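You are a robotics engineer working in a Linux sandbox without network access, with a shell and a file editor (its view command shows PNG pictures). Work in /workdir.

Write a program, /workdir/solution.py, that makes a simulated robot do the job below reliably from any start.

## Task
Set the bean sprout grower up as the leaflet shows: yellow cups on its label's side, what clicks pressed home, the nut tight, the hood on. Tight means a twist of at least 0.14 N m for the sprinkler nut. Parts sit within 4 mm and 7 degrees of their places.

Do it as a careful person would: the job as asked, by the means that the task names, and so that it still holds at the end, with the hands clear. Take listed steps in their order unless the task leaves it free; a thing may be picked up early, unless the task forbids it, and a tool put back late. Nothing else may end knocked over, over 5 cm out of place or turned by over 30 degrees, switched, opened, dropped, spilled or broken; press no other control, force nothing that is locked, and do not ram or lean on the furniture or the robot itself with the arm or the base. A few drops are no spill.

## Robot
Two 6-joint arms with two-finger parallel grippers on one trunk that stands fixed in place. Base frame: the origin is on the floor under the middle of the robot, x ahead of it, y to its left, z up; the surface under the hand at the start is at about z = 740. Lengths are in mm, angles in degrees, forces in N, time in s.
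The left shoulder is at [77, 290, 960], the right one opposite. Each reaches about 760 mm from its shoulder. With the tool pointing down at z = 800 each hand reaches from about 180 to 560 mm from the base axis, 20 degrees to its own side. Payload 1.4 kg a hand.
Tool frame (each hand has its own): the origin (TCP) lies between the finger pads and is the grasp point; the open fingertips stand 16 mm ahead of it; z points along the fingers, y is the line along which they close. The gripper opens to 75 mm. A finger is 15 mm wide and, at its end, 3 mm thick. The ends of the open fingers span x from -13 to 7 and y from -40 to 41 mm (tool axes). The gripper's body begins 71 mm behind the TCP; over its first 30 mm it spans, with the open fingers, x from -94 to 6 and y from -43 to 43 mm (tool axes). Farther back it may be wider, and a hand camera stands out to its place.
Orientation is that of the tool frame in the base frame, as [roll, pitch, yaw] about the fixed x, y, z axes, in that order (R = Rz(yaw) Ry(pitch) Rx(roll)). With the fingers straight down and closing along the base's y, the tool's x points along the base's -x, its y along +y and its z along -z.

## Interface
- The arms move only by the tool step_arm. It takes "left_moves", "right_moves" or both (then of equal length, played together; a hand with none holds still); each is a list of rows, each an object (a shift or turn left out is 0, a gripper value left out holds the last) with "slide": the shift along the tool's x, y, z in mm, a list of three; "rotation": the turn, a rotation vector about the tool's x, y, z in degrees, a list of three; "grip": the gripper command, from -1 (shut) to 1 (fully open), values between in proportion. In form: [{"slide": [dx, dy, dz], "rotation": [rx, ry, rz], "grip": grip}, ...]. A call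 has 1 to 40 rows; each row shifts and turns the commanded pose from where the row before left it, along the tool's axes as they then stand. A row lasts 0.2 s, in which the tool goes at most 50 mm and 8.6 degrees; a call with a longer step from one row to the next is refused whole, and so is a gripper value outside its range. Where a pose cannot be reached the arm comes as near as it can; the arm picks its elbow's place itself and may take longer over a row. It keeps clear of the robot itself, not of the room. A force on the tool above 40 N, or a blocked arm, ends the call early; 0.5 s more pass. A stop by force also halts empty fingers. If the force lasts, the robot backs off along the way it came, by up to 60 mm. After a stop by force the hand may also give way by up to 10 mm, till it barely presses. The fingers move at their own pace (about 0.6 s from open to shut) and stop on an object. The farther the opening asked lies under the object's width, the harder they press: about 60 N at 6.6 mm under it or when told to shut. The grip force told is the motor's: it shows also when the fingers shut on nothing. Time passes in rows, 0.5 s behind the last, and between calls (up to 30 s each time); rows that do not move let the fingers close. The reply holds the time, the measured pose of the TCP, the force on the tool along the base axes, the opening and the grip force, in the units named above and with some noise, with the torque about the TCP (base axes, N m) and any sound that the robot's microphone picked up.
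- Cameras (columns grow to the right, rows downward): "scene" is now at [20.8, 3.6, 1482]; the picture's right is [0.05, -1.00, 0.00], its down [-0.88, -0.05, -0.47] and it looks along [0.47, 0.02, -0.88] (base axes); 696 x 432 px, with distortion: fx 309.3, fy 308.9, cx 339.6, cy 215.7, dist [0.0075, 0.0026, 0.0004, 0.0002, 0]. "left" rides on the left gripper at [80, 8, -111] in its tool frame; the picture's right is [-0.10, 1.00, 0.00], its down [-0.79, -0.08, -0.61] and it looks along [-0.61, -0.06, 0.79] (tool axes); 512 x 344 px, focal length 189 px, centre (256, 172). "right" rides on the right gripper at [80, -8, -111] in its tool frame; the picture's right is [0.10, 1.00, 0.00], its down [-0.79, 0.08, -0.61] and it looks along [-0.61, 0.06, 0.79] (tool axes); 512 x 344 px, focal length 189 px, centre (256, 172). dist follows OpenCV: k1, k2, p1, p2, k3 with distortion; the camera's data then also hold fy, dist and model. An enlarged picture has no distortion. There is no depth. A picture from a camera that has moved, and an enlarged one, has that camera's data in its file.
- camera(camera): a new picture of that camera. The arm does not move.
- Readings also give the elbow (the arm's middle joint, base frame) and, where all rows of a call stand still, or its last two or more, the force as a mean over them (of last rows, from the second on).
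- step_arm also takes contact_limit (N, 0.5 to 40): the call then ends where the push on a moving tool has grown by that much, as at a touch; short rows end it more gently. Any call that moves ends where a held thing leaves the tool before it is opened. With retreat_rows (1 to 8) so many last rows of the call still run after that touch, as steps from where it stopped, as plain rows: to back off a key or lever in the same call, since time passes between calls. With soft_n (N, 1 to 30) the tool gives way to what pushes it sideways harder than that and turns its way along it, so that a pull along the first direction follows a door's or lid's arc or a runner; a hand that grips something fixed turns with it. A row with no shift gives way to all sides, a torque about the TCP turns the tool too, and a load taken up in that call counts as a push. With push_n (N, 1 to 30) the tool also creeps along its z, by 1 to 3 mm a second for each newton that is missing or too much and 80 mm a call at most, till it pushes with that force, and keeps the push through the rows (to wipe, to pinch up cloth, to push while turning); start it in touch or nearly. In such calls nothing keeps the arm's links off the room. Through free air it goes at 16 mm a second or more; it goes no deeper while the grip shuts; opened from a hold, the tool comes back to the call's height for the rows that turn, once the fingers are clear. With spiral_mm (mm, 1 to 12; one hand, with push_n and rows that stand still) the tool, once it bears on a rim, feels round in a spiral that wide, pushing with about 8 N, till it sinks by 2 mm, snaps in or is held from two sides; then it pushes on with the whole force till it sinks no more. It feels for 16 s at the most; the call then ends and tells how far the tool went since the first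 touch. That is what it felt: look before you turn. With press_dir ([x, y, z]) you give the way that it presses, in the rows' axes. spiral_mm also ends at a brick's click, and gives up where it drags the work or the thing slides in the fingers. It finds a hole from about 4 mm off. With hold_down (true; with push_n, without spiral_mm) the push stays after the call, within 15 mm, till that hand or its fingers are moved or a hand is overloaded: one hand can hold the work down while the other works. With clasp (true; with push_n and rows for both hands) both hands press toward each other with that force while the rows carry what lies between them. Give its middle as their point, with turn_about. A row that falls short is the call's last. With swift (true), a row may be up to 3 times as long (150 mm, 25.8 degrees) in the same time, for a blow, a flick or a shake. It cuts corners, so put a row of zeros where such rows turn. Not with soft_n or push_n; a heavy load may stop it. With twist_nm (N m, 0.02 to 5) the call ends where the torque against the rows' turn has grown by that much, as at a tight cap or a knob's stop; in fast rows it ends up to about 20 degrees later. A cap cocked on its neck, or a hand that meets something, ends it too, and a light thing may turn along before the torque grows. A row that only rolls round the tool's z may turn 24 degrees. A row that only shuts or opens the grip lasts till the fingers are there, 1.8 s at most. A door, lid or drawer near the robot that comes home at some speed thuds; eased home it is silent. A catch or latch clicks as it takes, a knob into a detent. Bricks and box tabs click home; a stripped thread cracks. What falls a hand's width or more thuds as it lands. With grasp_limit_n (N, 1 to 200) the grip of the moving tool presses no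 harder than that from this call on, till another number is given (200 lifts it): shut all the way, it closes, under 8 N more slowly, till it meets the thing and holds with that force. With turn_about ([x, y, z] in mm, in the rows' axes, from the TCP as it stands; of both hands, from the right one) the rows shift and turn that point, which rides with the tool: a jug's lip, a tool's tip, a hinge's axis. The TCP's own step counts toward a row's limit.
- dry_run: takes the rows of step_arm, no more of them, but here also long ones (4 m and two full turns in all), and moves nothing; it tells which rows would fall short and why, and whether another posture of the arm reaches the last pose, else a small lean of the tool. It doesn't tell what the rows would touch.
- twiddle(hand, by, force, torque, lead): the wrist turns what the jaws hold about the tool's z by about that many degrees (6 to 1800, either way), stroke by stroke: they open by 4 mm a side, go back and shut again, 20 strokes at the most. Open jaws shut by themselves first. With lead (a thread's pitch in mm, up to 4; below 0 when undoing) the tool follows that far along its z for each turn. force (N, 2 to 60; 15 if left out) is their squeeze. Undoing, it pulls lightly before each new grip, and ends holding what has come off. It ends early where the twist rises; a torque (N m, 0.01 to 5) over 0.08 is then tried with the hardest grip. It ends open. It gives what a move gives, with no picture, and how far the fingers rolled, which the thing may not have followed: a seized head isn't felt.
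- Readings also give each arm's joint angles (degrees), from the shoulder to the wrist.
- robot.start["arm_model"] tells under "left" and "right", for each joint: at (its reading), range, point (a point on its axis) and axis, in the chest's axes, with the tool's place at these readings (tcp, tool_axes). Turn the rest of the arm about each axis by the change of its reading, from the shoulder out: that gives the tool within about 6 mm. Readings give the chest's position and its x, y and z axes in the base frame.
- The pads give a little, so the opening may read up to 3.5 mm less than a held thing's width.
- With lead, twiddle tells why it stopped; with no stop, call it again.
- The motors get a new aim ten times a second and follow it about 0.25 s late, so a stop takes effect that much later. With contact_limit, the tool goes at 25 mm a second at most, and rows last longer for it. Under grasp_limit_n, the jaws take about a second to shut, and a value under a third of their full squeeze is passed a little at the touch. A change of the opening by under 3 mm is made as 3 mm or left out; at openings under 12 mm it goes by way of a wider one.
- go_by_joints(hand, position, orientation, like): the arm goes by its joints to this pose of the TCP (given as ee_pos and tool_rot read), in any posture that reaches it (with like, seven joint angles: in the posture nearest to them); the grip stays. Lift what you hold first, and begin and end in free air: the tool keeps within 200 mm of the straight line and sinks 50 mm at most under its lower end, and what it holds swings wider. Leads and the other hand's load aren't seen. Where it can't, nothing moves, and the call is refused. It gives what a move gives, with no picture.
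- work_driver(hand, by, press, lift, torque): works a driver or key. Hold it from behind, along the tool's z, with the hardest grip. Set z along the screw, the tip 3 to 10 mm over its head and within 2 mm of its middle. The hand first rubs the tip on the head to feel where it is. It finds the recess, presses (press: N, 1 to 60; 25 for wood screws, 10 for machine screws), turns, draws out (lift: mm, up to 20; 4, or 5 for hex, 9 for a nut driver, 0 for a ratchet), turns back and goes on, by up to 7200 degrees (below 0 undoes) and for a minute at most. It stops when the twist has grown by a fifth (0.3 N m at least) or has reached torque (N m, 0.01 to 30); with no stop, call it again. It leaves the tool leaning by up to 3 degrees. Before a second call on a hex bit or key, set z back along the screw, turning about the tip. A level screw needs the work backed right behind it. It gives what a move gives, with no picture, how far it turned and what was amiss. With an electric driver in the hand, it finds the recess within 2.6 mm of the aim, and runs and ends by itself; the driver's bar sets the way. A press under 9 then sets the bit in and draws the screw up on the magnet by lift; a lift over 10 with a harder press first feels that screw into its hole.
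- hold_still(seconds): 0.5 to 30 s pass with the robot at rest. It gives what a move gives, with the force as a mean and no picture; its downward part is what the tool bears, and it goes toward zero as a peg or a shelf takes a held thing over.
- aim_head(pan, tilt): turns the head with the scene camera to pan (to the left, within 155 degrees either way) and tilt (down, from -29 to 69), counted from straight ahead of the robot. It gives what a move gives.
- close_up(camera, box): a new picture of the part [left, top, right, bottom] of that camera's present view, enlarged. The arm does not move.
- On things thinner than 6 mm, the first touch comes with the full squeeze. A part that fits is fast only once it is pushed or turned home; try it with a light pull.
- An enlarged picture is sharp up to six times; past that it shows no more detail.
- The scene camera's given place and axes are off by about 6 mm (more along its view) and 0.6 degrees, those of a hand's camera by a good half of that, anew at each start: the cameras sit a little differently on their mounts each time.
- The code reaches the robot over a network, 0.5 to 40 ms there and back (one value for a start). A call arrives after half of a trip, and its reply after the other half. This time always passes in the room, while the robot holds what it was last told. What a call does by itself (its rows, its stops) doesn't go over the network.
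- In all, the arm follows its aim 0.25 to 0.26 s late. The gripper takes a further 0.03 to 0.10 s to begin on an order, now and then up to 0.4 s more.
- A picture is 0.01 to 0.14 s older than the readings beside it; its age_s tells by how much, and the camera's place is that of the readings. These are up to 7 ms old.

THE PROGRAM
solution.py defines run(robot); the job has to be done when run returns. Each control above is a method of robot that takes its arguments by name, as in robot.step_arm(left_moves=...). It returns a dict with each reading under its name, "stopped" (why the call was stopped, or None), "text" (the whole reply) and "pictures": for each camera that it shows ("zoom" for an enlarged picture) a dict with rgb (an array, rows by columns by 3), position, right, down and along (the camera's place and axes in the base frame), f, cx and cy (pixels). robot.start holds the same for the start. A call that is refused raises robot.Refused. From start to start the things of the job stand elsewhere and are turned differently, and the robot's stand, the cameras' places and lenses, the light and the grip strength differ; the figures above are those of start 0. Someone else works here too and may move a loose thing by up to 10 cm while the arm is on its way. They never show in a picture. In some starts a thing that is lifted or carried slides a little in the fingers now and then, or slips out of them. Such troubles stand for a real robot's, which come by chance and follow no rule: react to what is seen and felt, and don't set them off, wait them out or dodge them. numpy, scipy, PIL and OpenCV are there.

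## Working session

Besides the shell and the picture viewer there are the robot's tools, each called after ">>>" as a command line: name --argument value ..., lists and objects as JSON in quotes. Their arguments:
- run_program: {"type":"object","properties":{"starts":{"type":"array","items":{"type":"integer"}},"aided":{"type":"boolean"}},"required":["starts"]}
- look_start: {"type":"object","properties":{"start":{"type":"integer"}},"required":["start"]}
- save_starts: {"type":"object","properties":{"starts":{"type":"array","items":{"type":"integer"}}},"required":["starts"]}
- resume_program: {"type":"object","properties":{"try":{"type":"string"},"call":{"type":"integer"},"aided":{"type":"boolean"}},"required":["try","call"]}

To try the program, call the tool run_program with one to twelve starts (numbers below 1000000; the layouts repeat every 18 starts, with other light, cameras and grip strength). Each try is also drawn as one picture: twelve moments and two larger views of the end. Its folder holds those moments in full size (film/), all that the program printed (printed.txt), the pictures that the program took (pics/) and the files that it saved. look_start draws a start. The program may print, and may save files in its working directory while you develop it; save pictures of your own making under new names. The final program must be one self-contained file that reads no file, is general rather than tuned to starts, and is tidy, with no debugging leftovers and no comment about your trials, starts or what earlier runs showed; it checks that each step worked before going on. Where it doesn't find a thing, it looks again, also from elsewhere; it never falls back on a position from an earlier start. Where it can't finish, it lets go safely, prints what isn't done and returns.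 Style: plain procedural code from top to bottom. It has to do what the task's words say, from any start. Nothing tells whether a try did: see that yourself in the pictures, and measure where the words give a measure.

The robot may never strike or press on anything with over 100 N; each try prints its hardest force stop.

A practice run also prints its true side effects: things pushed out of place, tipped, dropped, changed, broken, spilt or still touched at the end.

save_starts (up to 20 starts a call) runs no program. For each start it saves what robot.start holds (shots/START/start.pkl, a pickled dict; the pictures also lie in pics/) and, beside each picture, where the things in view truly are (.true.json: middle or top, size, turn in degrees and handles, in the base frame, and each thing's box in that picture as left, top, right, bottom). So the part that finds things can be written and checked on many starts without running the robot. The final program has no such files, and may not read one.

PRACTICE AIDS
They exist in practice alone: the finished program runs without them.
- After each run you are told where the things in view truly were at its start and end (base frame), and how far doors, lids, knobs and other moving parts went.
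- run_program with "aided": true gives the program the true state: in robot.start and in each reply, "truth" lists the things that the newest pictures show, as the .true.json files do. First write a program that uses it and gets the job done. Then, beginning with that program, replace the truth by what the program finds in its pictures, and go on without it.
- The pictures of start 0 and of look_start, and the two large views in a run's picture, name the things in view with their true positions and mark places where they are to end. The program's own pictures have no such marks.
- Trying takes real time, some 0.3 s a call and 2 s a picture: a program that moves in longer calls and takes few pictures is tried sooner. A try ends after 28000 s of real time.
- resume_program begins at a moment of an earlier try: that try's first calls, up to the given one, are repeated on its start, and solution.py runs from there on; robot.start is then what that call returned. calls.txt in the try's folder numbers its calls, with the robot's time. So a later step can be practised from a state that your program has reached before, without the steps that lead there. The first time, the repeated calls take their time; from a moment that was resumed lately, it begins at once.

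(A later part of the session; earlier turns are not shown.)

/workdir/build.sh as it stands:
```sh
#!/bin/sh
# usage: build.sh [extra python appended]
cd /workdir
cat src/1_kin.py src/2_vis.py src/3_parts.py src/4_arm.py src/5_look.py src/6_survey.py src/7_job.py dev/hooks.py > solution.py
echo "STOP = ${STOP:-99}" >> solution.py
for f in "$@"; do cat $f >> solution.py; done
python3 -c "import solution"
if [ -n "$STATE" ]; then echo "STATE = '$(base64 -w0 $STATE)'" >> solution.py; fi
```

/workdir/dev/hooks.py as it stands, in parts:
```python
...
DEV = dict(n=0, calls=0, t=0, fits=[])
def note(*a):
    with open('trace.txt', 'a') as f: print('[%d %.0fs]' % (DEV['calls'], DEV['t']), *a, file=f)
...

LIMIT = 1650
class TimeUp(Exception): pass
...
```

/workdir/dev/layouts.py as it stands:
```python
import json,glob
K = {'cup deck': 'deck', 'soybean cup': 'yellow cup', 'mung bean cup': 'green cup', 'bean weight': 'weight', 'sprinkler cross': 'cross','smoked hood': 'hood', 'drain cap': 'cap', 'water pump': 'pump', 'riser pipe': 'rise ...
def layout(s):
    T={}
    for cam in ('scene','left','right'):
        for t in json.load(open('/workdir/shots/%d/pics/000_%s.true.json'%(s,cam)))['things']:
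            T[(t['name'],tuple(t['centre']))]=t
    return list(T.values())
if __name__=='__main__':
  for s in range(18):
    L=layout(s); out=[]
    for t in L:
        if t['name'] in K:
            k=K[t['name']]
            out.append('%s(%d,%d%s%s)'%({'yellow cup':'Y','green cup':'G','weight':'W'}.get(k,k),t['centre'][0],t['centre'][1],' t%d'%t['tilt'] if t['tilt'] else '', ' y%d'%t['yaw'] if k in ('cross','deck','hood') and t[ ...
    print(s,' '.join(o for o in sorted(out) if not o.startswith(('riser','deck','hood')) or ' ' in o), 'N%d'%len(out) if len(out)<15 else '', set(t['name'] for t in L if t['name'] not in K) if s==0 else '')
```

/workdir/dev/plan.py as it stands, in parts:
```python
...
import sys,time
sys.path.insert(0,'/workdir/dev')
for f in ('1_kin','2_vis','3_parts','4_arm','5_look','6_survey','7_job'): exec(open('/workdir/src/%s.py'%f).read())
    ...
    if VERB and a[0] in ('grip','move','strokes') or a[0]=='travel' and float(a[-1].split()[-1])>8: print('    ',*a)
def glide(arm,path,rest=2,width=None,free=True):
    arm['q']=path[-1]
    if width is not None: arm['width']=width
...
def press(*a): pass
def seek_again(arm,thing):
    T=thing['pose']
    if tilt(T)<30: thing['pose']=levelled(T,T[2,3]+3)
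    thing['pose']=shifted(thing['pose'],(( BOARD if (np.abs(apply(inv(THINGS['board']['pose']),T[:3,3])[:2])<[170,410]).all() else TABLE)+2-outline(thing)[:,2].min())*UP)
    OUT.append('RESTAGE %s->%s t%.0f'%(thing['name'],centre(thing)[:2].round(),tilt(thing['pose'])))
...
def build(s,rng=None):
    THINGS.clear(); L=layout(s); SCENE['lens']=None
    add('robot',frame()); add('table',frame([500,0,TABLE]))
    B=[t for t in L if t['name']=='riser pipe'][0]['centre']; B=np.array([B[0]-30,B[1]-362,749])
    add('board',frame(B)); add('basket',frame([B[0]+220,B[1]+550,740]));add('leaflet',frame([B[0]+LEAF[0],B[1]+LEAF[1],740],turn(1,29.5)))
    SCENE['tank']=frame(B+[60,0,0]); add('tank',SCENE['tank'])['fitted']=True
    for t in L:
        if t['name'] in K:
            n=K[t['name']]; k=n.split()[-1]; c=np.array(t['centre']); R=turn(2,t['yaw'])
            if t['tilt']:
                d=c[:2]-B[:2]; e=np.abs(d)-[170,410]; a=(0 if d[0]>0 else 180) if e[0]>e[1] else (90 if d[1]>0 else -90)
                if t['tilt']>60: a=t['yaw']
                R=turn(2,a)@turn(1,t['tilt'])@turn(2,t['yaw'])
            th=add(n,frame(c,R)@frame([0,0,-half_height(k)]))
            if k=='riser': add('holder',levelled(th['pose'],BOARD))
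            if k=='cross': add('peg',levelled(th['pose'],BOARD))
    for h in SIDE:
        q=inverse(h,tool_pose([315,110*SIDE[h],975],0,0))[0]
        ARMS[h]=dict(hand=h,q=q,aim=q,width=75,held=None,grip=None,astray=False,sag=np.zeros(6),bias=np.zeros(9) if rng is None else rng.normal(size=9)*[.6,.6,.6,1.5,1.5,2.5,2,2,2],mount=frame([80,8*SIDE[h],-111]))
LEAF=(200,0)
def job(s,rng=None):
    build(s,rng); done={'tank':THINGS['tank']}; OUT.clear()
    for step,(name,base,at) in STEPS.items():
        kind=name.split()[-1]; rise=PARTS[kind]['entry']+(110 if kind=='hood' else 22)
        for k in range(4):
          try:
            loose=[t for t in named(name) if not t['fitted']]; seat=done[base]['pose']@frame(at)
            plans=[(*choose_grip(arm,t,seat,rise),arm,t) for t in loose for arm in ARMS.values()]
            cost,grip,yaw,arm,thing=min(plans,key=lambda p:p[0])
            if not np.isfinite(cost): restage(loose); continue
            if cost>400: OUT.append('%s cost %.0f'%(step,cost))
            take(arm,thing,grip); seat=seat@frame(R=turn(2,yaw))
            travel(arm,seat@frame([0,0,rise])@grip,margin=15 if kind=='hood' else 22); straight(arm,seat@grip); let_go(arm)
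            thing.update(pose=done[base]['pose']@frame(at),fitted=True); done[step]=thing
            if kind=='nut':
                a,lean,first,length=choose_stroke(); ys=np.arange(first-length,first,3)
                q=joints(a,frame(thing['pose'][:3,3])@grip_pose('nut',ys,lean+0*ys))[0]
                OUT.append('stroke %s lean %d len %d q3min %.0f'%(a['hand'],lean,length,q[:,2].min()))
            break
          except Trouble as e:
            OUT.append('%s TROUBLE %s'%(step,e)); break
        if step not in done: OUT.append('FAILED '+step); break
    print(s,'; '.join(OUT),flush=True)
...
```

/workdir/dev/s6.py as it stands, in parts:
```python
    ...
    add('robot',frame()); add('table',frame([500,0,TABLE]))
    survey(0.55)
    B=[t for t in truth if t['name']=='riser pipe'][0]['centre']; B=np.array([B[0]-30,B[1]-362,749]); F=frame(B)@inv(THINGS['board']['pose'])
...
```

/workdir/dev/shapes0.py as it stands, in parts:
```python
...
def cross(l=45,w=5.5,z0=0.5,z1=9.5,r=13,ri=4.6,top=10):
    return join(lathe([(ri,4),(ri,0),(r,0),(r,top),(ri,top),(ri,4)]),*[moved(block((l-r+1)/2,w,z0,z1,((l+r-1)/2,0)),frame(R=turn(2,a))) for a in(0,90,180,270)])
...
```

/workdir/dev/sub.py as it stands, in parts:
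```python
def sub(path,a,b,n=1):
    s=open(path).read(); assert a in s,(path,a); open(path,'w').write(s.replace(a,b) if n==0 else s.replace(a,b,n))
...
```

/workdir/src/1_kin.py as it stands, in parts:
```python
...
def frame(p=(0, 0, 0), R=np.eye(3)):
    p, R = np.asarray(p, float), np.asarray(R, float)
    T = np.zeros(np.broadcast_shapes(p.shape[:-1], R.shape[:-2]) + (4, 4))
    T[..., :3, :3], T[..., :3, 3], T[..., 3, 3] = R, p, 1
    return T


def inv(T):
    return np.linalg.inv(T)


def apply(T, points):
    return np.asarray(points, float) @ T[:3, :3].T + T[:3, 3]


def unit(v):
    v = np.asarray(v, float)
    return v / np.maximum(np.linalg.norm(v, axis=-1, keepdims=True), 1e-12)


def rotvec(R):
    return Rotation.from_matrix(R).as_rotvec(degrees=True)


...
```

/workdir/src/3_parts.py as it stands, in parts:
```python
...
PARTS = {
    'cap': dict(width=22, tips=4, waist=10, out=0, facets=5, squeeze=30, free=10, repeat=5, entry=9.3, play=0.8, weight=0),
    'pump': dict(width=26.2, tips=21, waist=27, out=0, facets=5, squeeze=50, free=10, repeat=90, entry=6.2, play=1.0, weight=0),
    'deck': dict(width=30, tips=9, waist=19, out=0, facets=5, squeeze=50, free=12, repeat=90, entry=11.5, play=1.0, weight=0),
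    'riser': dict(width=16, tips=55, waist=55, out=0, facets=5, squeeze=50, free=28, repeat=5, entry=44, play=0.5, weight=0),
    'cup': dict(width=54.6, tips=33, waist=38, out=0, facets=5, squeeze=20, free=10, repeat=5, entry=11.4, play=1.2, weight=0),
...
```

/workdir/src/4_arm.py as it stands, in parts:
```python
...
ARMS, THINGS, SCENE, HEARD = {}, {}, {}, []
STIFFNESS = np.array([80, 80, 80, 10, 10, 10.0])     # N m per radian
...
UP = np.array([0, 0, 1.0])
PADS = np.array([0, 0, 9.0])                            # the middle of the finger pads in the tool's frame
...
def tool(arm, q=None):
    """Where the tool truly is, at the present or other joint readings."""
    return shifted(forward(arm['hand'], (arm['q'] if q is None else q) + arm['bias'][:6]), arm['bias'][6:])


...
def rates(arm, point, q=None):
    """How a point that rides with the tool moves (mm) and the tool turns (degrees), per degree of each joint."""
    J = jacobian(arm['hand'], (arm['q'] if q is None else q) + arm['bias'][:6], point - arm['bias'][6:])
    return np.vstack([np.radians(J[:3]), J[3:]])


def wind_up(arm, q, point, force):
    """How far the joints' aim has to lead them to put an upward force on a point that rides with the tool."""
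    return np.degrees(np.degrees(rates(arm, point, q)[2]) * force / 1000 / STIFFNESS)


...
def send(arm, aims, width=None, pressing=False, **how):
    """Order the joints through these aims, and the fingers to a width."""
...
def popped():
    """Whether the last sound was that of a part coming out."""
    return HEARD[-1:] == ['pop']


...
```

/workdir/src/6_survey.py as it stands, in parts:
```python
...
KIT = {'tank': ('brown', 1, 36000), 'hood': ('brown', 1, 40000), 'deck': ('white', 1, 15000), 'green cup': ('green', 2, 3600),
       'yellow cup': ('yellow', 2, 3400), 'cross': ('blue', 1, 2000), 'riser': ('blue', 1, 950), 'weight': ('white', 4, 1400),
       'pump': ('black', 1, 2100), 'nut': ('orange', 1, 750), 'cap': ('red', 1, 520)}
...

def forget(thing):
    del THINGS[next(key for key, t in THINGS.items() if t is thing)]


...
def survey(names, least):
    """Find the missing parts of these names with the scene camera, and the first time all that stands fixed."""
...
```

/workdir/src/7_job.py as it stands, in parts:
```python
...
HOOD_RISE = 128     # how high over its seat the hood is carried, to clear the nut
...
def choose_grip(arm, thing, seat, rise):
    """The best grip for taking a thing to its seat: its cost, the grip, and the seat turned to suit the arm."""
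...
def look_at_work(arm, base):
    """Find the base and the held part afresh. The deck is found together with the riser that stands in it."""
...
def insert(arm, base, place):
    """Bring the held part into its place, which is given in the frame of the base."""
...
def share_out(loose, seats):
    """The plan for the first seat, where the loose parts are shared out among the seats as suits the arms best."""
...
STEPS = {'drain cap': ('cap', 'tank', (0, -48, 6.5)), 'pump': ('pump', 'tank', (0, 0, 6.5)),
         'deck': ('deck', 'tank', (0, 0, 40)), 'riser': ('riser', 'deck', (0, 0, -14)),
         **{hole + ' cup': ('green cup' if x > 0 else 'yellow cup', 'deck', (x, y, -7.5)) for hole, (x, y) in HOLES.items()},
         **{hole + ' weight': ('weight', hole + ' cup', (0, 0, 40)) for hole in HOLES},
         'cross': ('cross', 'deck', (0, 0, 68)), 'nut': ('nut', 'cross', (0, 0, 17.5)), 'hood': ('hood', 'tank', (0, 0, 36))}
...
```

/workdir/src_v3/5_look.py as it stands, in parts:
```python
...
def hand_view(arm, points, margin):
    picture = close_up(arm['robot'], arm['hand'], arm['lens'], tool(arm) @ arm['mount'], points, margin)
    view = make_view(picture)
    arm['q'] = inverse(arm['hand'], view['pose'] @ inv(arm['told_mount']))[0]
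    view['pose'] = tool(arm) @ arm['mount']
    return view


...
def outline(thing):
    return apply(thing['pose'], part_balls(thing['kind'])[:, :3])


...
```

```bash
cd /workdir && cat dev/sub.py && python3 - <<'E'
import sys; sys.path.insert(0,'dev')
from sub import *
sub('dev/hooks.py',"LIMIT = 1650","""def log_lag(arm, way):
    if arm['astray'] or not way[1:4].any(): return
    unit_wind = wind_up(arm, arm['q'], apply(tool(arm), PADS), 1)
    with open('lag.txt', 'a') as f:
        print(arm['hand'], arm['held']['kind'] if arm['held'] else 'none', *np.r_[way, arm['aim'] - arm['q'], unit_wind, arm['band'], arm['q']].round(3), file=f)
def seen_bias(arm, base, place):
    kind = arm['held']['kind']
    if kind not in ('riser', 'cross', 'nut', 'cap', 'pump'): return
    seat = look_at_work(arm, base) @ place
    P = arm['held']['pose']
    eye = (tool(arm) @ arm['mount'])[:3, 3]
    for z in (0, PARTS[kind]['entry']):
        foot = apply(P, [0, 0, z]); off = foot - apply(seat, [0, 0, z]); along = unit((foot - eye) * [1, 1, 0])
        note('SEEN', kind, 'z%.0f along %.2f across %.2f up %.2f' % (z, off @ along, off @ np.cross(UP, along), off[2]), 'tilt', rotvec((inv(seat) @ P)[:3, :3]))
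def true_lean():
    return [(t['name'], t['centre'], t['tilt']) for t in DEV.get('truth', []) if t['name'] in ('riser pipe', 'sprinkler nut')]
def probe(arm):
    return False

LIMIT = 1650""")
E
cat > dev/x4.py <<'E'

for k in list(STEPS):
    if 'cup' in k or 'weight' in k or 'cap' in k: del STEPS[k]
LIMIT = 1000
def shove(arm, F):
    J = rates(arm, apply(tool(arm), PADS))
    wind = np.degrees(np.degrees(np.asarray(F, float) @ J[:3]) / 1000 / STIFFNESS)
    aim = DEV['q0'] + arm['sag'] + wind + np.clip(4 * wind, -arm['band'], arm['band'])
    send(arm, list(np.linspace(arm['aim'], aim, 3)[1:]) + [aim], pressing=True)
def probe(arm):
    DEV['strokes'] = n = DEV.get('strokes', 0) + 1
    ways = {3: ('x', [1, 0, 0]), 5: ('y', [0, 1, 0]), 7: ('up', [0, 0, 1]), 9: ('xup', [-1, 0, 1])}
    if n not in ways or popped(): return False
    DEV['q0'], p0 = arm['q'].copy(), apply(tool(arm), PADS)
    for f in (1, 2, 3, 4, 6, 8, 10, 13, 16, 20):
        shove(arm, f * np.array(ways[n][1]))
        note('PROBE', ways[n][0], f, apply(tool(arm), PADS) - p0, DEV['reply'][arm['hand'] + '_wrist_force'], HEARD[-1:])
        if popped(): break
    shove(arm, [0, 0, 0])
    hand_view(arm, outline(THINGS['cross']), 20)
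    note('PROBED', apply(tool(arm), PADS) - p0, true_lean())
    return True
E
python3 - <<'E'
import sys; sys.path.insert(0,'/workdir/dev')
from sub import *
p='/workdir/dev/plan.py'
sub(p,"def glide(arm,path,rest=2,width=None,free=True):","def glide(arm,path,rest=2,width=None,free=True,push=0):")
sub(p,"def seek_again(arm,thing):\n    T=thing['pose']","def forget(thing):\n    T=thing['pose']")
sub(p,"astray=False,","astray=False,tried=[],")
sub(p,"rise=PARTS[kind]['entry']+(110 if kind=='hood' else 22)","rise=HOOD_RISE if kind=='hood' else PARTS[kind]['entry']+22")
sub(p,"""            plans=[(*choose_grip(arm,t,seat,rise),arm,t) for t in loose for arm in ARMS.values()]
            cost,grip,yaw,arm,thing=min(plans,key=lambda p:p[0])
""","""            cost,grip,yaw,arm,thing=share_out(loose,[done[b]['pose']@frame(a) for o,(p_,b,a) in STEPS.items() if p_==name and o not in done])
""")
sub(p,"margin=15 if kind=='hood'","margin=30 if kind=='hood'")
sub('/workdir/dev/s6.py',"survey(0.55)","survey(KIT,0.52)")
E
./build.sh && time python3 dev/plan.py 0 2 6 16 10
```

```text
def sub(path,a,b,n=1):
    s=open(path).read(); assert a in s,(path,a); open(path,'w').write(s.replace(a,b) if n==0 else s.replace(a,b,n))
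def swap(path,name,new):
    """replace a top-level def"""
    import re
    s=open(path).read(); m=re.search(r'^def %s\(.*?(?=^\S|\Z)'%name,s,re.S|re.M)
    m=re.search(r'^def %s\([^\n]*\n(?:(?:[ \t][^\n]*)?\n)*'%name,s,re.M); assert m,name
    open(path,'w').write(s[:m.start()]+(new.strip('\n')+'\n\n\n' if new.strip() else '')+s[m.end():])
0 stroke left lean 30 len 132 q3min 46
2 RESTAGE cap->[ 387. -478.] t0; RESTAGE weight->[332. 298.] t0; stroke left lean 20 len 162 q3min 69
6 cross cost 499; stroke left lean 50 len 96 q3min 48
16 pump cost 430; stroke left lean 35 len 123 q3min 47
10 stroke left lean 40 len 111 q3min 48
real	3m53.247s
user	3m41.443s
sys	0m11.382s
```

```bash
cd /workdir && ./build.sh dev/x4.py
```

```text
(no output)
```

>>> run_program --starts '[37,39,41,42,43,44,46,47,48,51,52,53]' --aided true

```text
start 37: the program ran to its end; ended at 592 s after 403 calls; force stops 0; side effects: none; picture: runs/041_start37/film.png
truly, at the start (base frame, mm): cup deck middle [430.0, 225.0, 764.0], turned -90.0 degrees; soybean cup middle [322.0, 474.0, 767.0], turned -67.0 degrees; bean weight middle [257.0, 168.0, 764.0], turned -63.0 degrees; soybean cup middle [255.0, -160.0, 776.0], turned -90.0 degrees; bean weight middle [255.0, 78.0, 764.0], turned -90.0 degrees; mung bean cup middle [287.0, -250.0, 776.0], turned -13.0 degrees; bean weight middle [255.0, 1.0, 764.0], turned -90.0 degrees; mung bean cup middle [265.0, 291.0, 776.0], turned -123.0 degrees; bean weight middle [216.0, -71.0, 764.0], turned -149.0 degrees; sprinkler cross middle [255.0, -355.0, 762.0], turned -90.0 degrees; smoked hood middle [430.0, -222.0, 813.0], turned -90.0 degrees; drain cap middle [340.0, -355.0, 759.0], turned -90.0 degrees; water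 pump middle [588.0, 330.0, 755.0], turned -108.0 degrees; riser pipe middle [400.0, 362.0, 802.0], turned -90.0 degrees; sprinkler nut middle [470.0, -392.0, 756.0], turned -63.0 degrees; grey sprouter board middle [370.0, 0.0, 754.0], turned -90.0 degrees
truly, at the end (base frame, mm): cup deck middle [507.0, -3.0, 804.0], turned -78.0 degrees; soybean cup middle [322.0, 474.0, 767.0], turned -67.0 degrees; bean weight middle [257.0, 168.0, 764.0], turned -63.0 degrees; soybean cup middle [255.0, -160.0, 776.0], turned -90.0 degrees; bean weight middle [255.0, 78.0, 764.0], turned -90.0 degrees; mung bean cup middle [287.0, -250.0, 776.0], turned -13.0 degrees; bean weight middle [255.0, 1.0, 764.0], turned -90.0 degrees; mung bean cup middle [265.0, 291.0, 776.0], turned -123.0 degrees; bean weight middle [216.0, -71.0, 764.0], turned -149.0 degrees; sprinkler cross middle [507.0, -3.0, 863.0], turned 6.0 degrees; smoked hood middle [430.0, -222.0, 813.0], turned -90.0 degrees; drain cap middle [340.0, -355.0, 759.0], turned -90.0 degrees; water pump middle [506.0, -4.0, 770.0], turned -78.0 degrees; riser pipe middle [506.0, -4.0, 830.0], turned -133.0 degrees; sprinkler nut middle [506.0, -4.0, 883.0], turned 49.0 degrees; blue shorts middle [570.0, 541.0, 777.0], its own corners (two of the hem, then the upper outer ends) [[559.0, 496.0, 745.0], [689.0, 505.0, 745.0], [688.0, 609.0, 750.0], [540.0, 635.0, 746.0]], the middle of its top edge [645.0, 562.0, 745.0], 18% lying open
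riser: the left arm fell short
riser: the left arm fell short
nut: the left hand does not see the tank
nut: the grower is not seen
nut: the grower is not seen
nut: the grower is not seen
nut: the grower is not seen
nut: the grower is not seen
nut: the grower is not seen
nut: the grower is not seen
nut: the grower is not seen
nut: the grower is not seen
nut: the grower is not seen
nut: the grower is not seen
Not done: nut, hood

start 39: the program ran to its end; ended at 1001 s after 711 calls; force stops 0; side effects: sprout nut is still touched; picture: runs/041_start39/film.png
truly, at the start (base frame, mm): cup deck middle [430.0, 225.0, 764.0], turned -90.0 degrees; soybean cup middle [302.0, 496.0, 767.0], turned 22.0 degrees; bean weight middle [211.0, 149.0, 764.0], turned 101.0 degrees; soybean cup middle [255.0, -160.0, 776.0], turned -90.0 degrees; bean weight middle [255.0, 78.0, 764.0], turned -90.0 degrees; mung bean cup middle [255.0, -250.0, 776.0], turned -90.0 degrees; bean weight middle [255.0, 1.0, 764.0], turned -90.0 degrees; mung bean cup middle [336.0, 402.0, 776.0], turned -180.0 degrees; bean weight middle [191.0, -84.0, 762.0], turned -148.0 degrees; sprinkler cross middle [255.0, -355.0, 762.0], turned -90.0 degrees; smoked hood middle [430.0, -222.0, 813.0], turned -90.0 degrees; drain cap middle [487.0, -431.0, 751.0], turned 179.0 degrees; water pump middle [510.0, 381.0, 764.0], turned -134.0 degrees; riser pipe middle [400.0, 362.0, 802.0], turned -90.0 degrees; sprinkler nut middle [335.0, -420.0, 751.0], turned 1.0 degrees; grey sprouter board middle [370.0, 0.0, 754.0], turned -90.0 degrees
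truly, at the end (base frame, mm): cup deck middle [431.0, 0.0, 804.0], turned -90.0 degrees; soybean cup middle [302.0, 496.0, 767.0], turned 22.0 degrees; bean weight middle [211.0, 149.0, 764.0], turned 101.0 degrees; soybean cup middle [255.0, -160.0, 776.0], turned -90.0 degrees; bean weight middle [255.0, 78.0, 764.0], turned -90.0 degrees; mung bean cup middle [255.0, -250.0, 776.0], turned -90.0 degrees; bean weight middle [255.0, 1.0, 764.0], turned -90.0 degrees; mung bean cup middle [336.0, 402.0, 776.0], turned -180.0 degrees; bean weight middle [187.0, -84.0, 761.0], turned -147.0 degrees; sprinkler cross middle [431.0, 1.0, 862.0], turned -28.0 degrees; smoked hood middle [430.0, -222.0, 813.0], turned -90.0 degrees; drain cap middle [487.0, -431.0, 751.0], turned 179.0 degrees; water pump middle [430.0, 0.0, 770.0], turned -180.0 degrees; riser pipe middle [431.0, 0.0, 828.0], turned -167.0 degrees; sprinkler nut middle [431.0, 1.0, 881.0], turned 150.0 degrees; sprouter tank middle [430.0, 0.0, 774.0], turned -90.0 degrees
nut: the riser has come out of the pump
nut: the riser has come out of the pump
nut: the riser has come out of the pump
nut: the riser has come out of the pump
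nut: the riser has come out of the pump
nut: the riser has come out of the pump
dev time limit

start 41: the program ran to its end; ended at 1001 s after 707 calls; force stops 0; side effects: sprout nut is still touched; picture: runs/041_start41/film.png
truly, at the start (base frame, mm): cup deck middle [480.0, 225.0, 764.0], turned -90.0 degrees; soybean cup middle [440.0, 475.0, 767.0], turned -102.0 degrees; bean weight middle [305.0, 155.0, 764.0], turned -90.0 degrees; soybean cup middle [305.0, -160.0, 776.0], turned -90.0 degrees; bean weight middle [261.0, 84.0, 764.0], turned -13.0 degrees; mung bean cup middle [305.0, -250.0, 776.0], turned -90.0 degrees; bean weight middle [347.0, 15.0, 764.0], turned 179.0 degrees; mung bean cup middle [286.0, 460.0, 767.0], turned -140.0 degrees; bean weight middle [287.0, -79.0, 764.0], turned 81.0 degrees; sprinkler cross middle [305.0, -355.0, 762.0], turned -90.0 degrees; smoked hood middle [480.0, -222.0, 813.0], turned -90.0 degrees; drain cap middle [547.0, -409.0, 759.0], turned -165.0 degrees; water pump middle [574.0, 348.0, 764.0], turned -45.0 degrees; riser pipe middle [450.0, 362.0, 802.0], turned -90.0 degrees; sprinkler nut middle [566.0, -353.0, 756.0], turned -134.0 degrees; grey sprouter board middle [420.0, 0.0, 754.0], turned -90.0 degrees
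truly, at the end (base frame, mm): cup deck middle [480.0, 0.0, 804.0], turned -90.0 degrees; soybean cup middle [440.0, 475.0, 767.0], turned -102.0 degrees; bean weight middle [305.0, 155.0, 764.0], turned -90.0 degrees; soybean cup middle [305.0, -160.0, 776.0], turned -90.0 degrees; bean weight middle [261.0, 84.0, 764.0], turned -13.0 degrees; mung bean cup middle [305.0, -250.0, 776.0], turned -90.0 degrees; bean weight middle [347.0, 15.0, 764.0], turned 179.0 degrees; mung bean cup middle [286.0, 460.0, 767.0], turned -140.0 degrees; bean weight middle [287.0, -79.0, 764.0], turned 81.0 degrees; sprinkler cross middle [479.0, 0.0, 862.0], turned -95.0 degrees; smoked hood middle [480.0, -222.0, 813.0], turned -90.0 degrees; water pump middle [480.0, 0.0, 770.0], turned -90.0 degrees; riser pipe middle [480.0, 0.0, 828.0], turned -139.0 degrees; sprinkler nut middle [480.0, 0.0, 881.0], turned 4.0 degrees; sprouter tank middle [480.0, 0.0, 774.0], turned -90.0 degrees; grey sprouter board middle [420.0, 0.0, 754.0], turned -90.0 degrees
nut: the riser has come out of the pump
nut: the riser has come out of the pump
nut: the riser has come out of the pump
nut: the riser has come out of the pump
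nut: the riser has come out of the pump
nut: the riser has come out of the pump
dev time limit

start 42: the program ran to its end; ended at 1001 s after 673 calls; force stops 0; side effects: sprout nut is still touched; picture: runs/041_start42/film.png
truly, at the start (base frame, mm): cup deck middle [552.0, 195.0, 764.0], turned -95.0 degrees; soybean cup middle [432.0, 363.0, 776.0], turned 116.0 degrees; bean weight middle [375.0, 152.0, 764.0], turned 31.0 degrees; soybean cup middle [405.0, -160.0, 776.0], turned -90.0 degrees; bean weight middle [379.0, 74.0, 764.0], turned -141.0 degrees; mung bean cup middle [405.0, -250.0, 776.0], turned -90.0 degrees; bean weight middle [405.0, 1.0, 764.0], turned -90.0 degrees; mung bean cup middle [405.0, 240.0, 776.0], turned -90.0 degrees; bean weight middle [404.0, -90.0, 764.0], turned -168.0 degrees; sprinkler cross middle [405.0, -355.0, 762.0], turned -90.0 degrees; smoked hood middle [580.0, -222.0, 813.0], turned -90.0 degrees; drain cap middle [662.0, -402.0, 759.0], turned -57.0 degrees; water pump middle [661.0, 387.0, 764.0], turned -128.0 degrees; riser pipe middle [550.0, 362.0, 802.0], turned -90.0 degrees; sprinkler nut middle [561.0, -405.0, 756.0], turned -29.0 degrees; grey sprouter board middle [520.0, 0.0, 754.0], turned -90.0 degrees
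truly, at the end (base frame, mm): cup deck middle [582.0, 1.0, 804.0], turned 180.0 degrees; soybean cup middle [433.0, 363.0, 776.0], turned 115.0 degrees; bean weight middle [376.0, 152.0, 764.0], turned 31.0 degrees; soybean cup middle [406.0, -160.0, 776.0], turned -90.0 degrees; bean weight middle [380.0, 74.0, 764.0], turned -141.0 degrees; mung bean cup middle [406.0, -250.0, 776.0], turned -90.0 degrees; bean weight middle [406.0, 1.0, 764.0], turned -90.0 degrees; mung bean cup middle [406.0, 240.0, 776.0], turned -90.0 degrees; bean weight middle [405.0, -90.0, 764.0], turned -168.0 degrees; sprinkler cross middle [581.0, 2.0, 862.0], turned -112.0 degrees; smoked hood middle [580.0, -222.0, 813.0], turned -90.0 degrees; water pump middle [581.0, 0.0, 770.0], turned -179.0 degrees; riser pipe middle [581.0, 1.0, 829.0], turned -159.0 degrees; sprinkler nut middle [581.0, 2.0, 882.0], turned -179.0 degrees; sprouter tank middle [581.0, 0.0, 774.0], turned -90.0 degrees; grey sprouter board middle [521.0, 0.0, 754.0], turned -90.0 degrees
nut: the riser has come out of the pump
nut: the riser has come out of the pump
nut: the riser has come out of the pump
nut: the riser has come out of the pump
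dev time limit

start 43: the program ran to its end; ended at 1005 s after 754 calls; force stops 0; side effects: none; picture: runs/041_start43/film.png
truly, at the start (base frame, mm): cup deck middle [480.0, 175.0, 764.0], turned -90.0 degrees; soybean cup middle [296.0, 243.0, 776.0], turned 80.0 degrees; bean weight middle [240.0, 122.0, 762.0], turned 55.0 degrees; soybean cup middle [305.0, -210.0, 776.0], turned -90.0 degrees; bean weight middle [336.0, 20.0, 764.0], turned 14.0 degrees; mung bean cup middle [305.0, -300.0, 776.0], turned -90.0 degrees; bean weight middle [243.0, 0.0, 763.0], turned -75.0 degrees; mung bean cup middle [332.0, 436.0, 767.0], turned -14.0 degrees; bean weight middle [277.0, -124.0, 764.0], turned -130.0 degrees; sprinkler cross middle [305.0, -405.0, 762.0], turned -90.0 degrees; smoked hood middle [480.0, -272.0, 813.0], turned -90.0 degrees; drain cap middle [569.0, -413.0, 759.0], turned -156.0 degrees; water pump middle [451.0, 429.0, 755.0], turned -15.0 degrees; riser pipe middle [450.0, 312.0, 802.0], turned -90.0 degrees; sprinkler nut middle [513.0, -470.0, 751.0], turned 120.0 degrees; grey sprouter board middle [420.0, -50.0, 754.0], turned -90.0 degrees
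truly, at the end (base frame, mm): cup deck middle [479.0, -51.0, 804.0], turned -90.0 degrees; soybean cup middle [296.0, 243.0, 776.0], turned 80.0 degrees; bean weight middle [236.0, 122.0, 761.0], turned 56.0 degrees; soybean cup middle [305.0, -210.0, 776.0], turned -90.0 degrees; bean weight middle [336.0, 20.0, 764.0], turned 14.0 degrees; mung bean cup middle [305.0, -300.0, 776.0], turned -90.0 degrees; bean weight middle [239.0, 0.0, 762.0], turned -76.0 degrees; mung bean cup middle [332.0, 436.0, 767.0], turned -14.0 degrees; bean weight middle [277.0, -124.0, 764.0], turned -130.0 degrees; sprinkler cross middle [481.0, -50.0, 862.0], turned -81.0 degrees; smoked hood middle [480.0, -272.0, 813.0], turned -90.0 degrees; drain cap middle [569.0, -413.0, 759.0], turned -156.0 degrees; water pump middle [480.0, -50.0, 770.0], turned 0.0 degrees; riser pipe middle [480.0, -51.0, 829.0], turned -124.0 degrees; sprinkler nut middle [480.0, -51.0, 881.0], turned -49.0 degrees; sprouter tank middle [480.0, -50.0, 774.0], turned -90.0 degrees
nut: the riser has come out of the pump
nut: the riser has come out of the pump
nut: the riser has come out of the pump
nut: the riser has come out of the pump
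nut: the riser has come out of the pump
nut: the riser has come out of the pump
nut: the riser has come out of the pump
dev time limit

start 44: the program ran to its end; ended at 1005 s after 768 calls; force stops 0; side effects: none; picture: runs/041_start44/film.png
truly, at the start (base frame, mm): cup deck middle [430.0, 225.0, 764.0], turned -90.0 degrees; soybean cup middle [286.0, 468.0, 767.0], turned 56.0 degrees; bean weight middle [244.0, 168.0, 764.0], turned 8.0 degrees; soybean cup middle [288.0, -171.0, 776.0], turned -87.0 degrees; bean weight middle [208.0, 77.0, 764.0], turned -12.0 degrees; mung bean cup middle [255.0, -250.0, 776.0], turned -90.0 degrees; bean weight middle [291.0, -3.0, 764.0], turned -114.0 degrees; mung bean cup middle [255.0, 240.0, 776.0], turned -90.0 degrees; bean weight middle [215.0, -45.0, 764.0], turned -89.0 degrees; sprinkler cross middle [255.0, -355.0, 762.0], turned -90.0 degrees; smoked hood middle [430.0, -222.0, 813.0], turned -90.0 degrees; drain cap middle [356.0, -356.0, 759.0], turned -52.0 degrees; water pump middle [392.0, 426.0, 760.0], turned 22.0 degrees; riser pipe middle [400.0, 362.0, 802.0], turned -90.0 degrees; sprinkler nut middle [446.0, -377.0, 756.0], turned -57.0 degrees; grey sprouter board middle [370.0, 0.0, 754.0], turned -90.0 degrees
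truly, at the end (base frame, mm): cup deck middle [431.0, -1.0, 804.0], turned -90.0 degrees; soybean cup middle [286.0, 468.0, 767.0], turned 56.0 degrees; bean weight middle [244.0, 168.0, 764.0], turned 8.0 degrees; soybean cup middle [288.0, -171.0, 776.0], turned -87.0 degrees; bean weight middle [208.0, 77.0, 764.0], turned -12.0 degrees; mung bean cup middle [255.0, -250.0, 776.0], turned -90.0 degrees; bean weight middle [291.0, -3.0, 764.0], turned -114.0 degrees; mung bean cup middle [255.0, 240.0, 776.0], turned -90.0 degrees; bean weight middle [215.0, -45.0, 764.0], turned -89.0 degrees; sprinkler cross middle [431.0, 0.0, 862.0], turned -8.0 degrees; smoked hood middle [430.0, -222.0, 813.0], turned -90.0 degrees; drain cap middle [356.0, -356.0, 759.0], turned -52.0 degrees; water pump middle [430.0, 0.0, 770.0], turned 0.0 degrees; riser pipe middle [431.0, 0.0, 829.0], turned -148.0 degrees; sprinkler nut middle [431.0, 0.0, 881.0], turned 46.0 degrees; sprouter tank middle [430.0, 0.0, 774.0], turned -90.0 degrees
nut: the riser has come out of the pump
nut: the riser has come out of the pump
nut: the riser has come out of the pump
nut: the riser has come out of the pump
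nut: the riser has come out of the pump
nut: the riser has come out of the pump
nut: the riser has come out of the pump
nut: the riser has come out of the pump
dev time limit

start 46: the program ran to its end; ended at 1000 s after 662 calls; force stops 0; side effects: sprout nut is still touched; picture: runs/041_start46/film.png
truly, at the start (base frame, mm): cup deck middle [530.0, 225.0, 764.0], turned -90.0 degrees; soybean cup middle [334.0, 343.0, 776.0], turned -81.0 degrees; bean weight middle [289.0, 89.0, 762.0], turned 115.0 degrees; soybean cup middle [355.0, -160.0, 776.0], turned -90.0 degrees; bean weight middle [375.0, 85.0, 764.0], turned -145.0 degrees; mung bean cup middle [355.0, -250.0, 776.0], turned -90.0 degrees; bean weight middle [340.0, -4.0, 764.0], turned -171.0 degrees; mung bean cup middle [360.0, 219.0, 776.0], turned 20.0 degrees; bean weight middle [378.0, -84.0, 764.0], turned -85.0 degrees; sprinkler cross middle [355.0, -355.0, 762.0], turned -90.0 degrees; smoked hood middle [530.0, -222.0, 813.0], turned -90.0 degrees; drain cap middle [440.0, -404.0, 759.0], turned 111.0 degrees; water pump middle [442.0, 433.0, 759.0], turned 70.0 degrees; riser pipe middle [500.0, 362.0, 802.0], turned -90.0 degrees; sprinkler nut middle [606.0, -394.0, 756.0], turned 27.0 degrees; grey sprouter board middle [470.0, 0.0, 754.0], turned -90.0 degrees
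truly, at the end (base frame, mm): cup deck middle [531.0, 1.0, 804.0], turned -90.0 degrees; soybean cup middle [335.0, 343.0, 776.0], turned -81.0 degrees; bean weight middle [286.0, 89.0, 761.0], turned 117.0 degrees; soybean cup middle [355.0, -160.0, 776.0], turned -90.0 degrees; bean weight middle [375.0, 85.0, 764.0], turned -145.0 degrees; mung bean cup middle [355.0, -250.0, 776.0], turned -90.0 degrees; bean weight middle [340.0, -4.0, 764.0], turned -171.0 degrees; mung bean cup middle [361.0, 219.0, 776.0], turned 20.0 degrees; bean weight middle [378.0, -84.0, 764.0], turned -85.0 degrees; sprinkler cross middle [531.0, 3.0, 862.0], turned -117.0 degrees; smoked hood middle [530.0, -222.0, 813.0], turned -90.0 degrees; drain cap middle [440.0, -404.0, 759.0], turned 111.0 degrees; water pump middle [531.0, 0.0, 770.0], turned -1.0 degrees; riser pipe middle [530.0, 2.0, 828.0], turned -155.0 degrees; sprinkler nut middle [531.0, 3.0, 882.0], turned -115.0 degrees; sprouter tank middle [531.0, 0.0, 774.0], turned -90.0 degrees
deck: the deck does not sit right
nut: the riser has come out of the pump
nut: the riser has come out of the pump
dev time limit

start 47: the program ran to its end; ended at 556 s after 396 calls; force stops 0; side effects: none; picture: runs/041_start47/film.png
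truly, at the start (base frame, mm): cup deck middle [530.0, 225.0, 764.0], turned -90.0 degrees; soybean cup middle [346.0, 256.0, 776.0], turned -2.0 degrees; bean weight middle [291.0, 150.0, 762.0], turned -122.0 degrees; soybean cup middle [353.0, -148.0, 776.0], turned 83.0 degrees; bean weight middle [355.0, 78.0, 764.0], turned -90.0 degrees; mung bean cup middle [355.0, -250.0, 776.0], turned -90.0 degrees; bean weight middle [335.0, -5.0, 764.0], turned -59.0 degrees; mung bean cup middle [440.0, 381.0, 776.0], turned 172.0 degrees; bean weight middle [355.0, -76.0, 764.0], turned -90.0 degrees; sprinkler cross middle [355.0, -355.0, 762.0], turned -90.0 degrees; smoked hood middle [530.0, -222.0, 813.0], turned -90.0 degrees; drain cap middle [536.0, -408.0, 759.0], turned -103.0 degrees; water pump middle [354.0, 364.0, 764.0], turned 124.0 degrees; riser pipe middle [500.0, 362.0, 802.0], turned -90.0 degrees; sprinkler nut middle [599.0, -378.0, 756.0], turned -59.0 degrees; grey sprouter board middle [470.0, 0.0, 754.0], turned -90.0 degrees
truly, at the end (base frame, mm): cup deck middle [553.0, 17.0, 804.0], turned -89.0 degrees; soybean cup middle [346.0, 256.0, 776.0], turned -2.0 degrees; bean weight middle [290.0, 150.0, 762.0], turned -122.0 degrees; soybean cup middle [353.0, -148.0, 776.0], turned 83.0 degrees; bean weight middle [355.0, 78.0, 764.0], turned -90.0 degrees; mung bean cup middle [355.0, -250.0, 776.0], turned -90.0 degrees; bean weight middle [335.0, -5.0, 764.0], turned -59.0 degrees; mung bean cup middle [440.0, 381.0, 776.0], turned 172.0 degrees; bean weight middle [355.0, -76.0, 764.0], turned -90.0 degrees; sprinkler cross middle [554.0, 18.0, 862.0], turned -89.0 degrees; smoked hood middle [530.0, -222.0, 813.0], turned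 -90.0 degrees; drain cap middle [536.0, -408.0, 759.0], turned -103.0 degrees; water pump middle [554.0, 18.0, 770.0], turned 91.0 degrees; riser pipe middle [554.0, 18.0, 829.0], turned -136.0 degrees; sprinkler nut middle [554.0, 18.0, 882.0], turned 147.0 degrees
nut: the riser has come out of the pump
nut: the grower is not seen
nut: the grower is not seen
nut: the grower is not seen
nut: the grower is not seen
nut: the grower is not seen
nut: the grower is not seen
nut: the grower is not seen
nut: the grower is not seen
nut: the grower is not seen
nut: the grower is not seen
nut: the grower is not seen
Not done: nut, hood

start 48: the program ran to its end; ended at 1000 s after 737 calls; force stops 0; side effects: sprout arm is still touched; sprout nut is still touched; picture: runs/041_start48/film.png
truly, at the start (base frame, mm): cup deck middle [480.0, 175.0, 764.0], turned -90.0 degrees; soybean cup middle [380.0, 320.0, 776.0], turned -64.0 degrees; bean weight middle [344.0, 108.0, 764.0], turned -91.0 degrees; soybean cup middle [305.0, -210.0, 776.0], turned -90.0 degrees; bean weight middle [242.0, 28.0, 762.0], turned 164.0 degrees; mung bean cup middle [305.0, -300.0, 776.0], turned -90.0 degrees; bean weight middle [315.0, -47.0, 764.0], turned 96.0 degrees; mung bean cup middle [294.0, 202.0, 776.0], turned -81.0 degrees; bean weight middle [279.0, -115.0, 764.0], turned -96.0 degrees; sprinkler cross middle [305.0, -405.0, 762.0], turned -90.0 degrees; smoked hood middle [480.0, -272.0, 813.0], turned -90.0 degrees; drain cap middle [403.0, -426.0, 759.0], turned 158.0 degrees; water pump middle [604.0, 309.0, 760.0], turned 173.0 degrees; riser pipe middle [450.0, 312.0, 802.0], turned -90.0 degrees; sprinkler nut middle [522.0, -423.0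, 756.0], turned 162.0 degrees; grey sprouter board middle [420.0, -50.0, 754.0], turned -90.0 degrees
truly, at the end (base frame, mm): cup deck middle [480.0, -51.0, 804.0], turned -90.0 degrees; soybean cup middle [380.0, 320.0, 776.0], turned -64.0 degrees; bean weight middle [344.0, 108.0, 764.0], turned -91.0 degrees; soybean cup middle [305.0, -210.0, 776.0], turned -90.0 degrees; bean weight middle [238.0, 28.0, 761.0], turned 166.0 degrees; mung bean cup middle [305.0, -300.0, 776.0], turned -90.0 degrees; bean weight middle [315.0, -47.0, 764.0], turned 96.0 degrees; mung bean cup middle [294.0, 202.0, 776.0], turned -81.0 degrees; bean weight middle [279.0, -115.0, 764.0], turned -96.0 degrees; sprinkler cross middle [481.0, -51.0, 862.0], turned -84.0 degrees; smoked hood middle [480.0, -272.0, 813.0], turned -90.0 degrees; water pump middle [480.0, -51.0, 770.0], turned -180.0 degrees; riser pipe middle [480.0, -51.0, 828.0], turned 159.0 degrees; sprinkler nut middle [481.0, -50.0, 881.0], turned -165.0 degrees; sprouter tank middle [480.0, -51.0, 774.0], turned -90.0 degrees; grey sprouter board middle [420.0, -50.0, 754.0], turned -90.0 degrees
nut: the riser has come out of the pump
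nut: the riser has come out of the pump
nut: the riser has come out of the pump
nut: the riser has come out of the pump
nut: the riser has come out of the pump
nut: the riser has come out of the pump
nut: the riser has come out of the pump
dev time limit

start 51: the program ran to its end; ended at 1002 s after 711 calls; force stops 1, the hardest at 40 N; side effects: sprout nut is still touched; picture: runs/041_start51/film.png
truly, at the start (base frame, mm): cup deck middle [530.0, 175.0, 764.0], turned -90.0 degrees; soybean cup middle [348.0, 258.0, 776.0], turned 114.0 degrees; bean weight middle [328.0, 137.0, 764.0], turned 99.0 degrees; soybean cup middle [366.0, -183.0, 776.0], turned -93.0 degrees; bean weight middle [355.0, 28.0, 764.0], turned -90.0 degrees; mung bean cup middle [355.0, -300.0, 776.0], turned -90.0 degrees; bean weight middle [291.0, -51.0, 762.0], turned 157.0 degrees; mung bean cup middle [439.0, 318.0, 776.0], turned -3.0 degrees; bean weight middle [386.0, -51.0, 764.0], turned -45.0 degrees; sprinkler cross middle [355.0, -405.0, 762.0], turned -90.0 degrees; smoked hood middle [530.0, -272.0, 813.0], turned -90.0 degrees; drain cap middle [502.0, -504.0, 750.0], turned 37.0 degrees; water pump middle [420.0, 411.0, 755.0], turned -95.0 degrees; riser pipe middle [500.0, 312.0, 802.0], turned -90.0 degrees; sprinkler nut middle [550.0, -470.0, 751.0], turned 61.0 degrees; grey sprouter board middle [470.0, -50.0, 754.0], turned -90.0 degrees
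truly, at the end (base frame, mm): cup deck middle [533.0, -51.0, 804.0], turned -91.0 degrees; soybean cup middle [349.0, 258.0, 776.0], turned 114.0 degrees; bean weight middle [329.0, 137.0, 764.0], turned 99.0 degrees; soybean cup middle [366.0, -183.0, 776.0], turned -93.0 degrees; bean weight middle [355.0, 28.0, 764.0], turned -90.0 degrees; mung bean cup middle [355.0, -300.0, 776.0], turned -90.0 degrees; bean weight middle [287.0, -51.0, 761.0], turned 158.0 degrees; mung bean cup middle [440.0, 318.0, 776.0], turned -3.0 degrees; bean weight middle [386.0, -51.0, 764.0], turned -45.0 degrees; sprinkler cross middle [532.0, -51.0, 862.0], turned -79.0 degrees; smoked hood middle [530.0, -272.0, 813.0], turned -90.0 degrees; drain cap middle [502.0, -504.0, 750.0], turned 37.0 degrees; water pump middle [533.0, -51.0, 770.0], turned -91.0 degrees; riser pipe middle [532.0, -51.0, 829.0], turned -124.0 degrees; sprinkler nut middle [531.0, -50.0, 881.0], turned -140.0 degrees; sprouter tank middle [533.0, -51.0, 774.0], turned -91.0 degrees
nut: the riser has come out of the pump
nut: the riser has come out of the pump
nut: the fingers did not close on the nut
nut: the riser has come out of the pump
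nut: the riser has come out of the pump
dev time limit

start 52: the program ran to its end; ended at 255 s after 167 calls; force stops 0; side effects: none; picture: runs/041_start52/film.png
truly, at the start (base frame, mm): cup deck middle [530.0, 275.0, 764.0], turned -90.0 degrees; soybean cup middle [428.0, 451.0, 776.0], turned 107.0 degrees; bean weight middle [292.0, 229.0, 762.0], turned 5.0 degrees; soybean cup middle [375.0, -108.0, 776.0], turned -118.0 degrees; bean weight middle [329.0, 147.0, 764.0], turned 135.0 degrees; mung bean cup middle [355.0, -200.0, 776.0], turned -90.0 degrees; bean weight middle [395.0, 60.0, 764.0], turned 100.0 degrees; mung bean cup middle [396.0, 346.0, 776.0], turned -118.0 degrees; bean weight middle [355.0, -26.0, 764.0], turned -90.0 degrees; sprinkler cross middle [355.0, -305.0, 762.0], turned -90.0 degrees; smoked hood middle [530.0, -172.0, 813.0], turned -90.0 degrees; drain cap middle [571.0, -322.0, 759.0], turned -36.0 degrees; water pump middle [745.0, 306.0, 755.0], turned -147.0 degrees; riser pipe middle [500.0, 412.0, 802.0], turned -90.0 degrees; sprinkler nut middle [524.0, -345.0, 756.0], turned -99.0 degrees; grey sprouter board middle [470.0, 50.0, 754.0], turned -90.0 degrees
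truly, at the end (base frame, mm): cup deck middle [530.0, 275.0, 764.0], turned -90.0 degrees; soybean cup middle [428.0, 451.0, 776.0], turned 107.0 degrees; bean weight middle [292.0, 229.0, 762.0], turned 5.0 degrees; soybean cup middle [375.0, -108.0, 776.0], turned -118.0 degrees; bean weight middle [329.0, 147.0, 764.0], turned 135.0 degrees; mung bean cup middle [355.0, -200.0, 776.0], turned -90.0 degrees; bean weight middle [395.0, 60.0, 764.0], turned 100.0 degrees; mung bean cup middle [396.0, 346.0, 776.0], turned -118.0 degrees; bean weight middle [355.0, -26.0, 764.0], turned -90.0 degrees; sprinkler cross middle [355.0, -305.0, 762.0], turned -90.0 degrees; smoked hood middle [530.0, -172.0, 813.0], turned -90.0 degrees; drain cap middle [571.0, -322.0, 759.0], turned -36.0 degrees; water pump middle [747.0, 307.0, 755.0], turned -149.0 degrees; riser pipe middle [500.0, 412.0, 802.0], turned -90.0 degrees; sprinkler nut middle [524.0, -345.0, 756.0], turned -99.0 degrees
pump: no hand can take the pump
pump: the pump is not seen in the fingers
pump: no hand can take the pump
pump: no hand can take the pump
pump: no hand can take the pump
pump: no hand can take the pump
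pump: no hand can take the pump
pump: no hand can take the pump
pump: no hand can take the pump
pump: no hand can take the pump
pump: no hand can take the pump
Not done: pump, deck, riser, cross, nut, hood

start 53: the program ran to its end; ended at 648 s after 432 calls; force stops 0; side effects: none; picture: runs/041_start53/film.png
truly, at the start (base frame, mm): cup deck middle [530.0, 275.0, 764.0], turned -90.0 degrees; soybean cup middle [338.0, 365.0, 776.0], turned -67.0 degrees; bean weight middle [313.0, 271.0, 764.0], turned -62.0 degrees; soybean cup middle [355.0, -110.0, 776.0], turned -90.0 degrees; bean weight middle [355.0, 128.0, 764.0], turned -90.0 degrees; mung bean cup middle [355.0, -200.0, 776.0], turned -90.0 degrees; bean weight middle [304.0, 2.0, 764.0], turned 14.0 degrees; mung bean cup middle [443.0, 481.0, 772.0], turned 21.0 degrees; bean weight middle [371.0, -34.0, 764.0], turned -87.0 degrees; sprinkler cross middle [355.0, -305.0, 762.0], turned -90.0 degrees; smoked hood middle [530.0, -172.0, 813.0], turned -90.0 degrees; drain cap middle [583.0, -313.0, 759.0], turned -94.0 degrees; water pump middle [737.0, 425.0, 755.0], turned -20.0 degrees; riser pipe middle [500.0, 412.0, 802.0], turned -90.0 degrees; sprinkler nut middle [590.0, -371.0, 751.0], turned -152.0 degrees; grey sprouter board middle [470.0, 50.0, 754.0], turned -90.0 degrees
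truly, at the end (base frame, mm): cup deck middle [597.0, 51.0, 804.0], turned -78.0 degrees; soybean cup middle [338.0, 365.0, 776.0], turned -67.0 degrees; bean weight middle [313.0, 271.0, 764.0], turned -62.0 degrees; soybean cup middle [355.0, -110.0, 776.0], turned -90.0 degrees; bean weight middle [355.0, 128.0, 764.0], turned -90.0 degrees; mung bean cup middle [355.0, -200.0, 776.0], turned -90.0 degrees; bean weight middle [304.0, 2.0, 764.0], turned 14.0 degrees; mung bean cup middle [443.0, 481.0, 772.0], turned 22.0 degrees; bean weight middle [371.0, -34.0, 764.0], turned -87.0 degrees; sprinkler cross middle [600.0, 52.0, 863.0], turned -81.0 degrees; smoked hood middle [530.0, -172.0, 813.0], turned -90.0 degrees; drain cap middle [583.0, -313.0, 759.0], turned -94.0 degrees; water pump middle [596.0, 51.0, 770.0], turned 12.0 degrees; riser pipe middle [598.0, 51.0, 830.0], turned -121.0 degrees; sprinkler nut middle [599.0, 52.0, 883.0], turned 48.0 degrees
pump: the pump is not seen in the fingers
nut: the left arm fell short
nut: the grower is not seen
nut: the grower is not seen
nut: the grower is not seen
nut: the grower is not seen
nut: the grower is not seen
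nut: the grower is not seen
nut: the grower is not seen
nut: the grower is not seen
nut: the grower is not seen
nut: the grower is not seen
Not done: nut, hood
```

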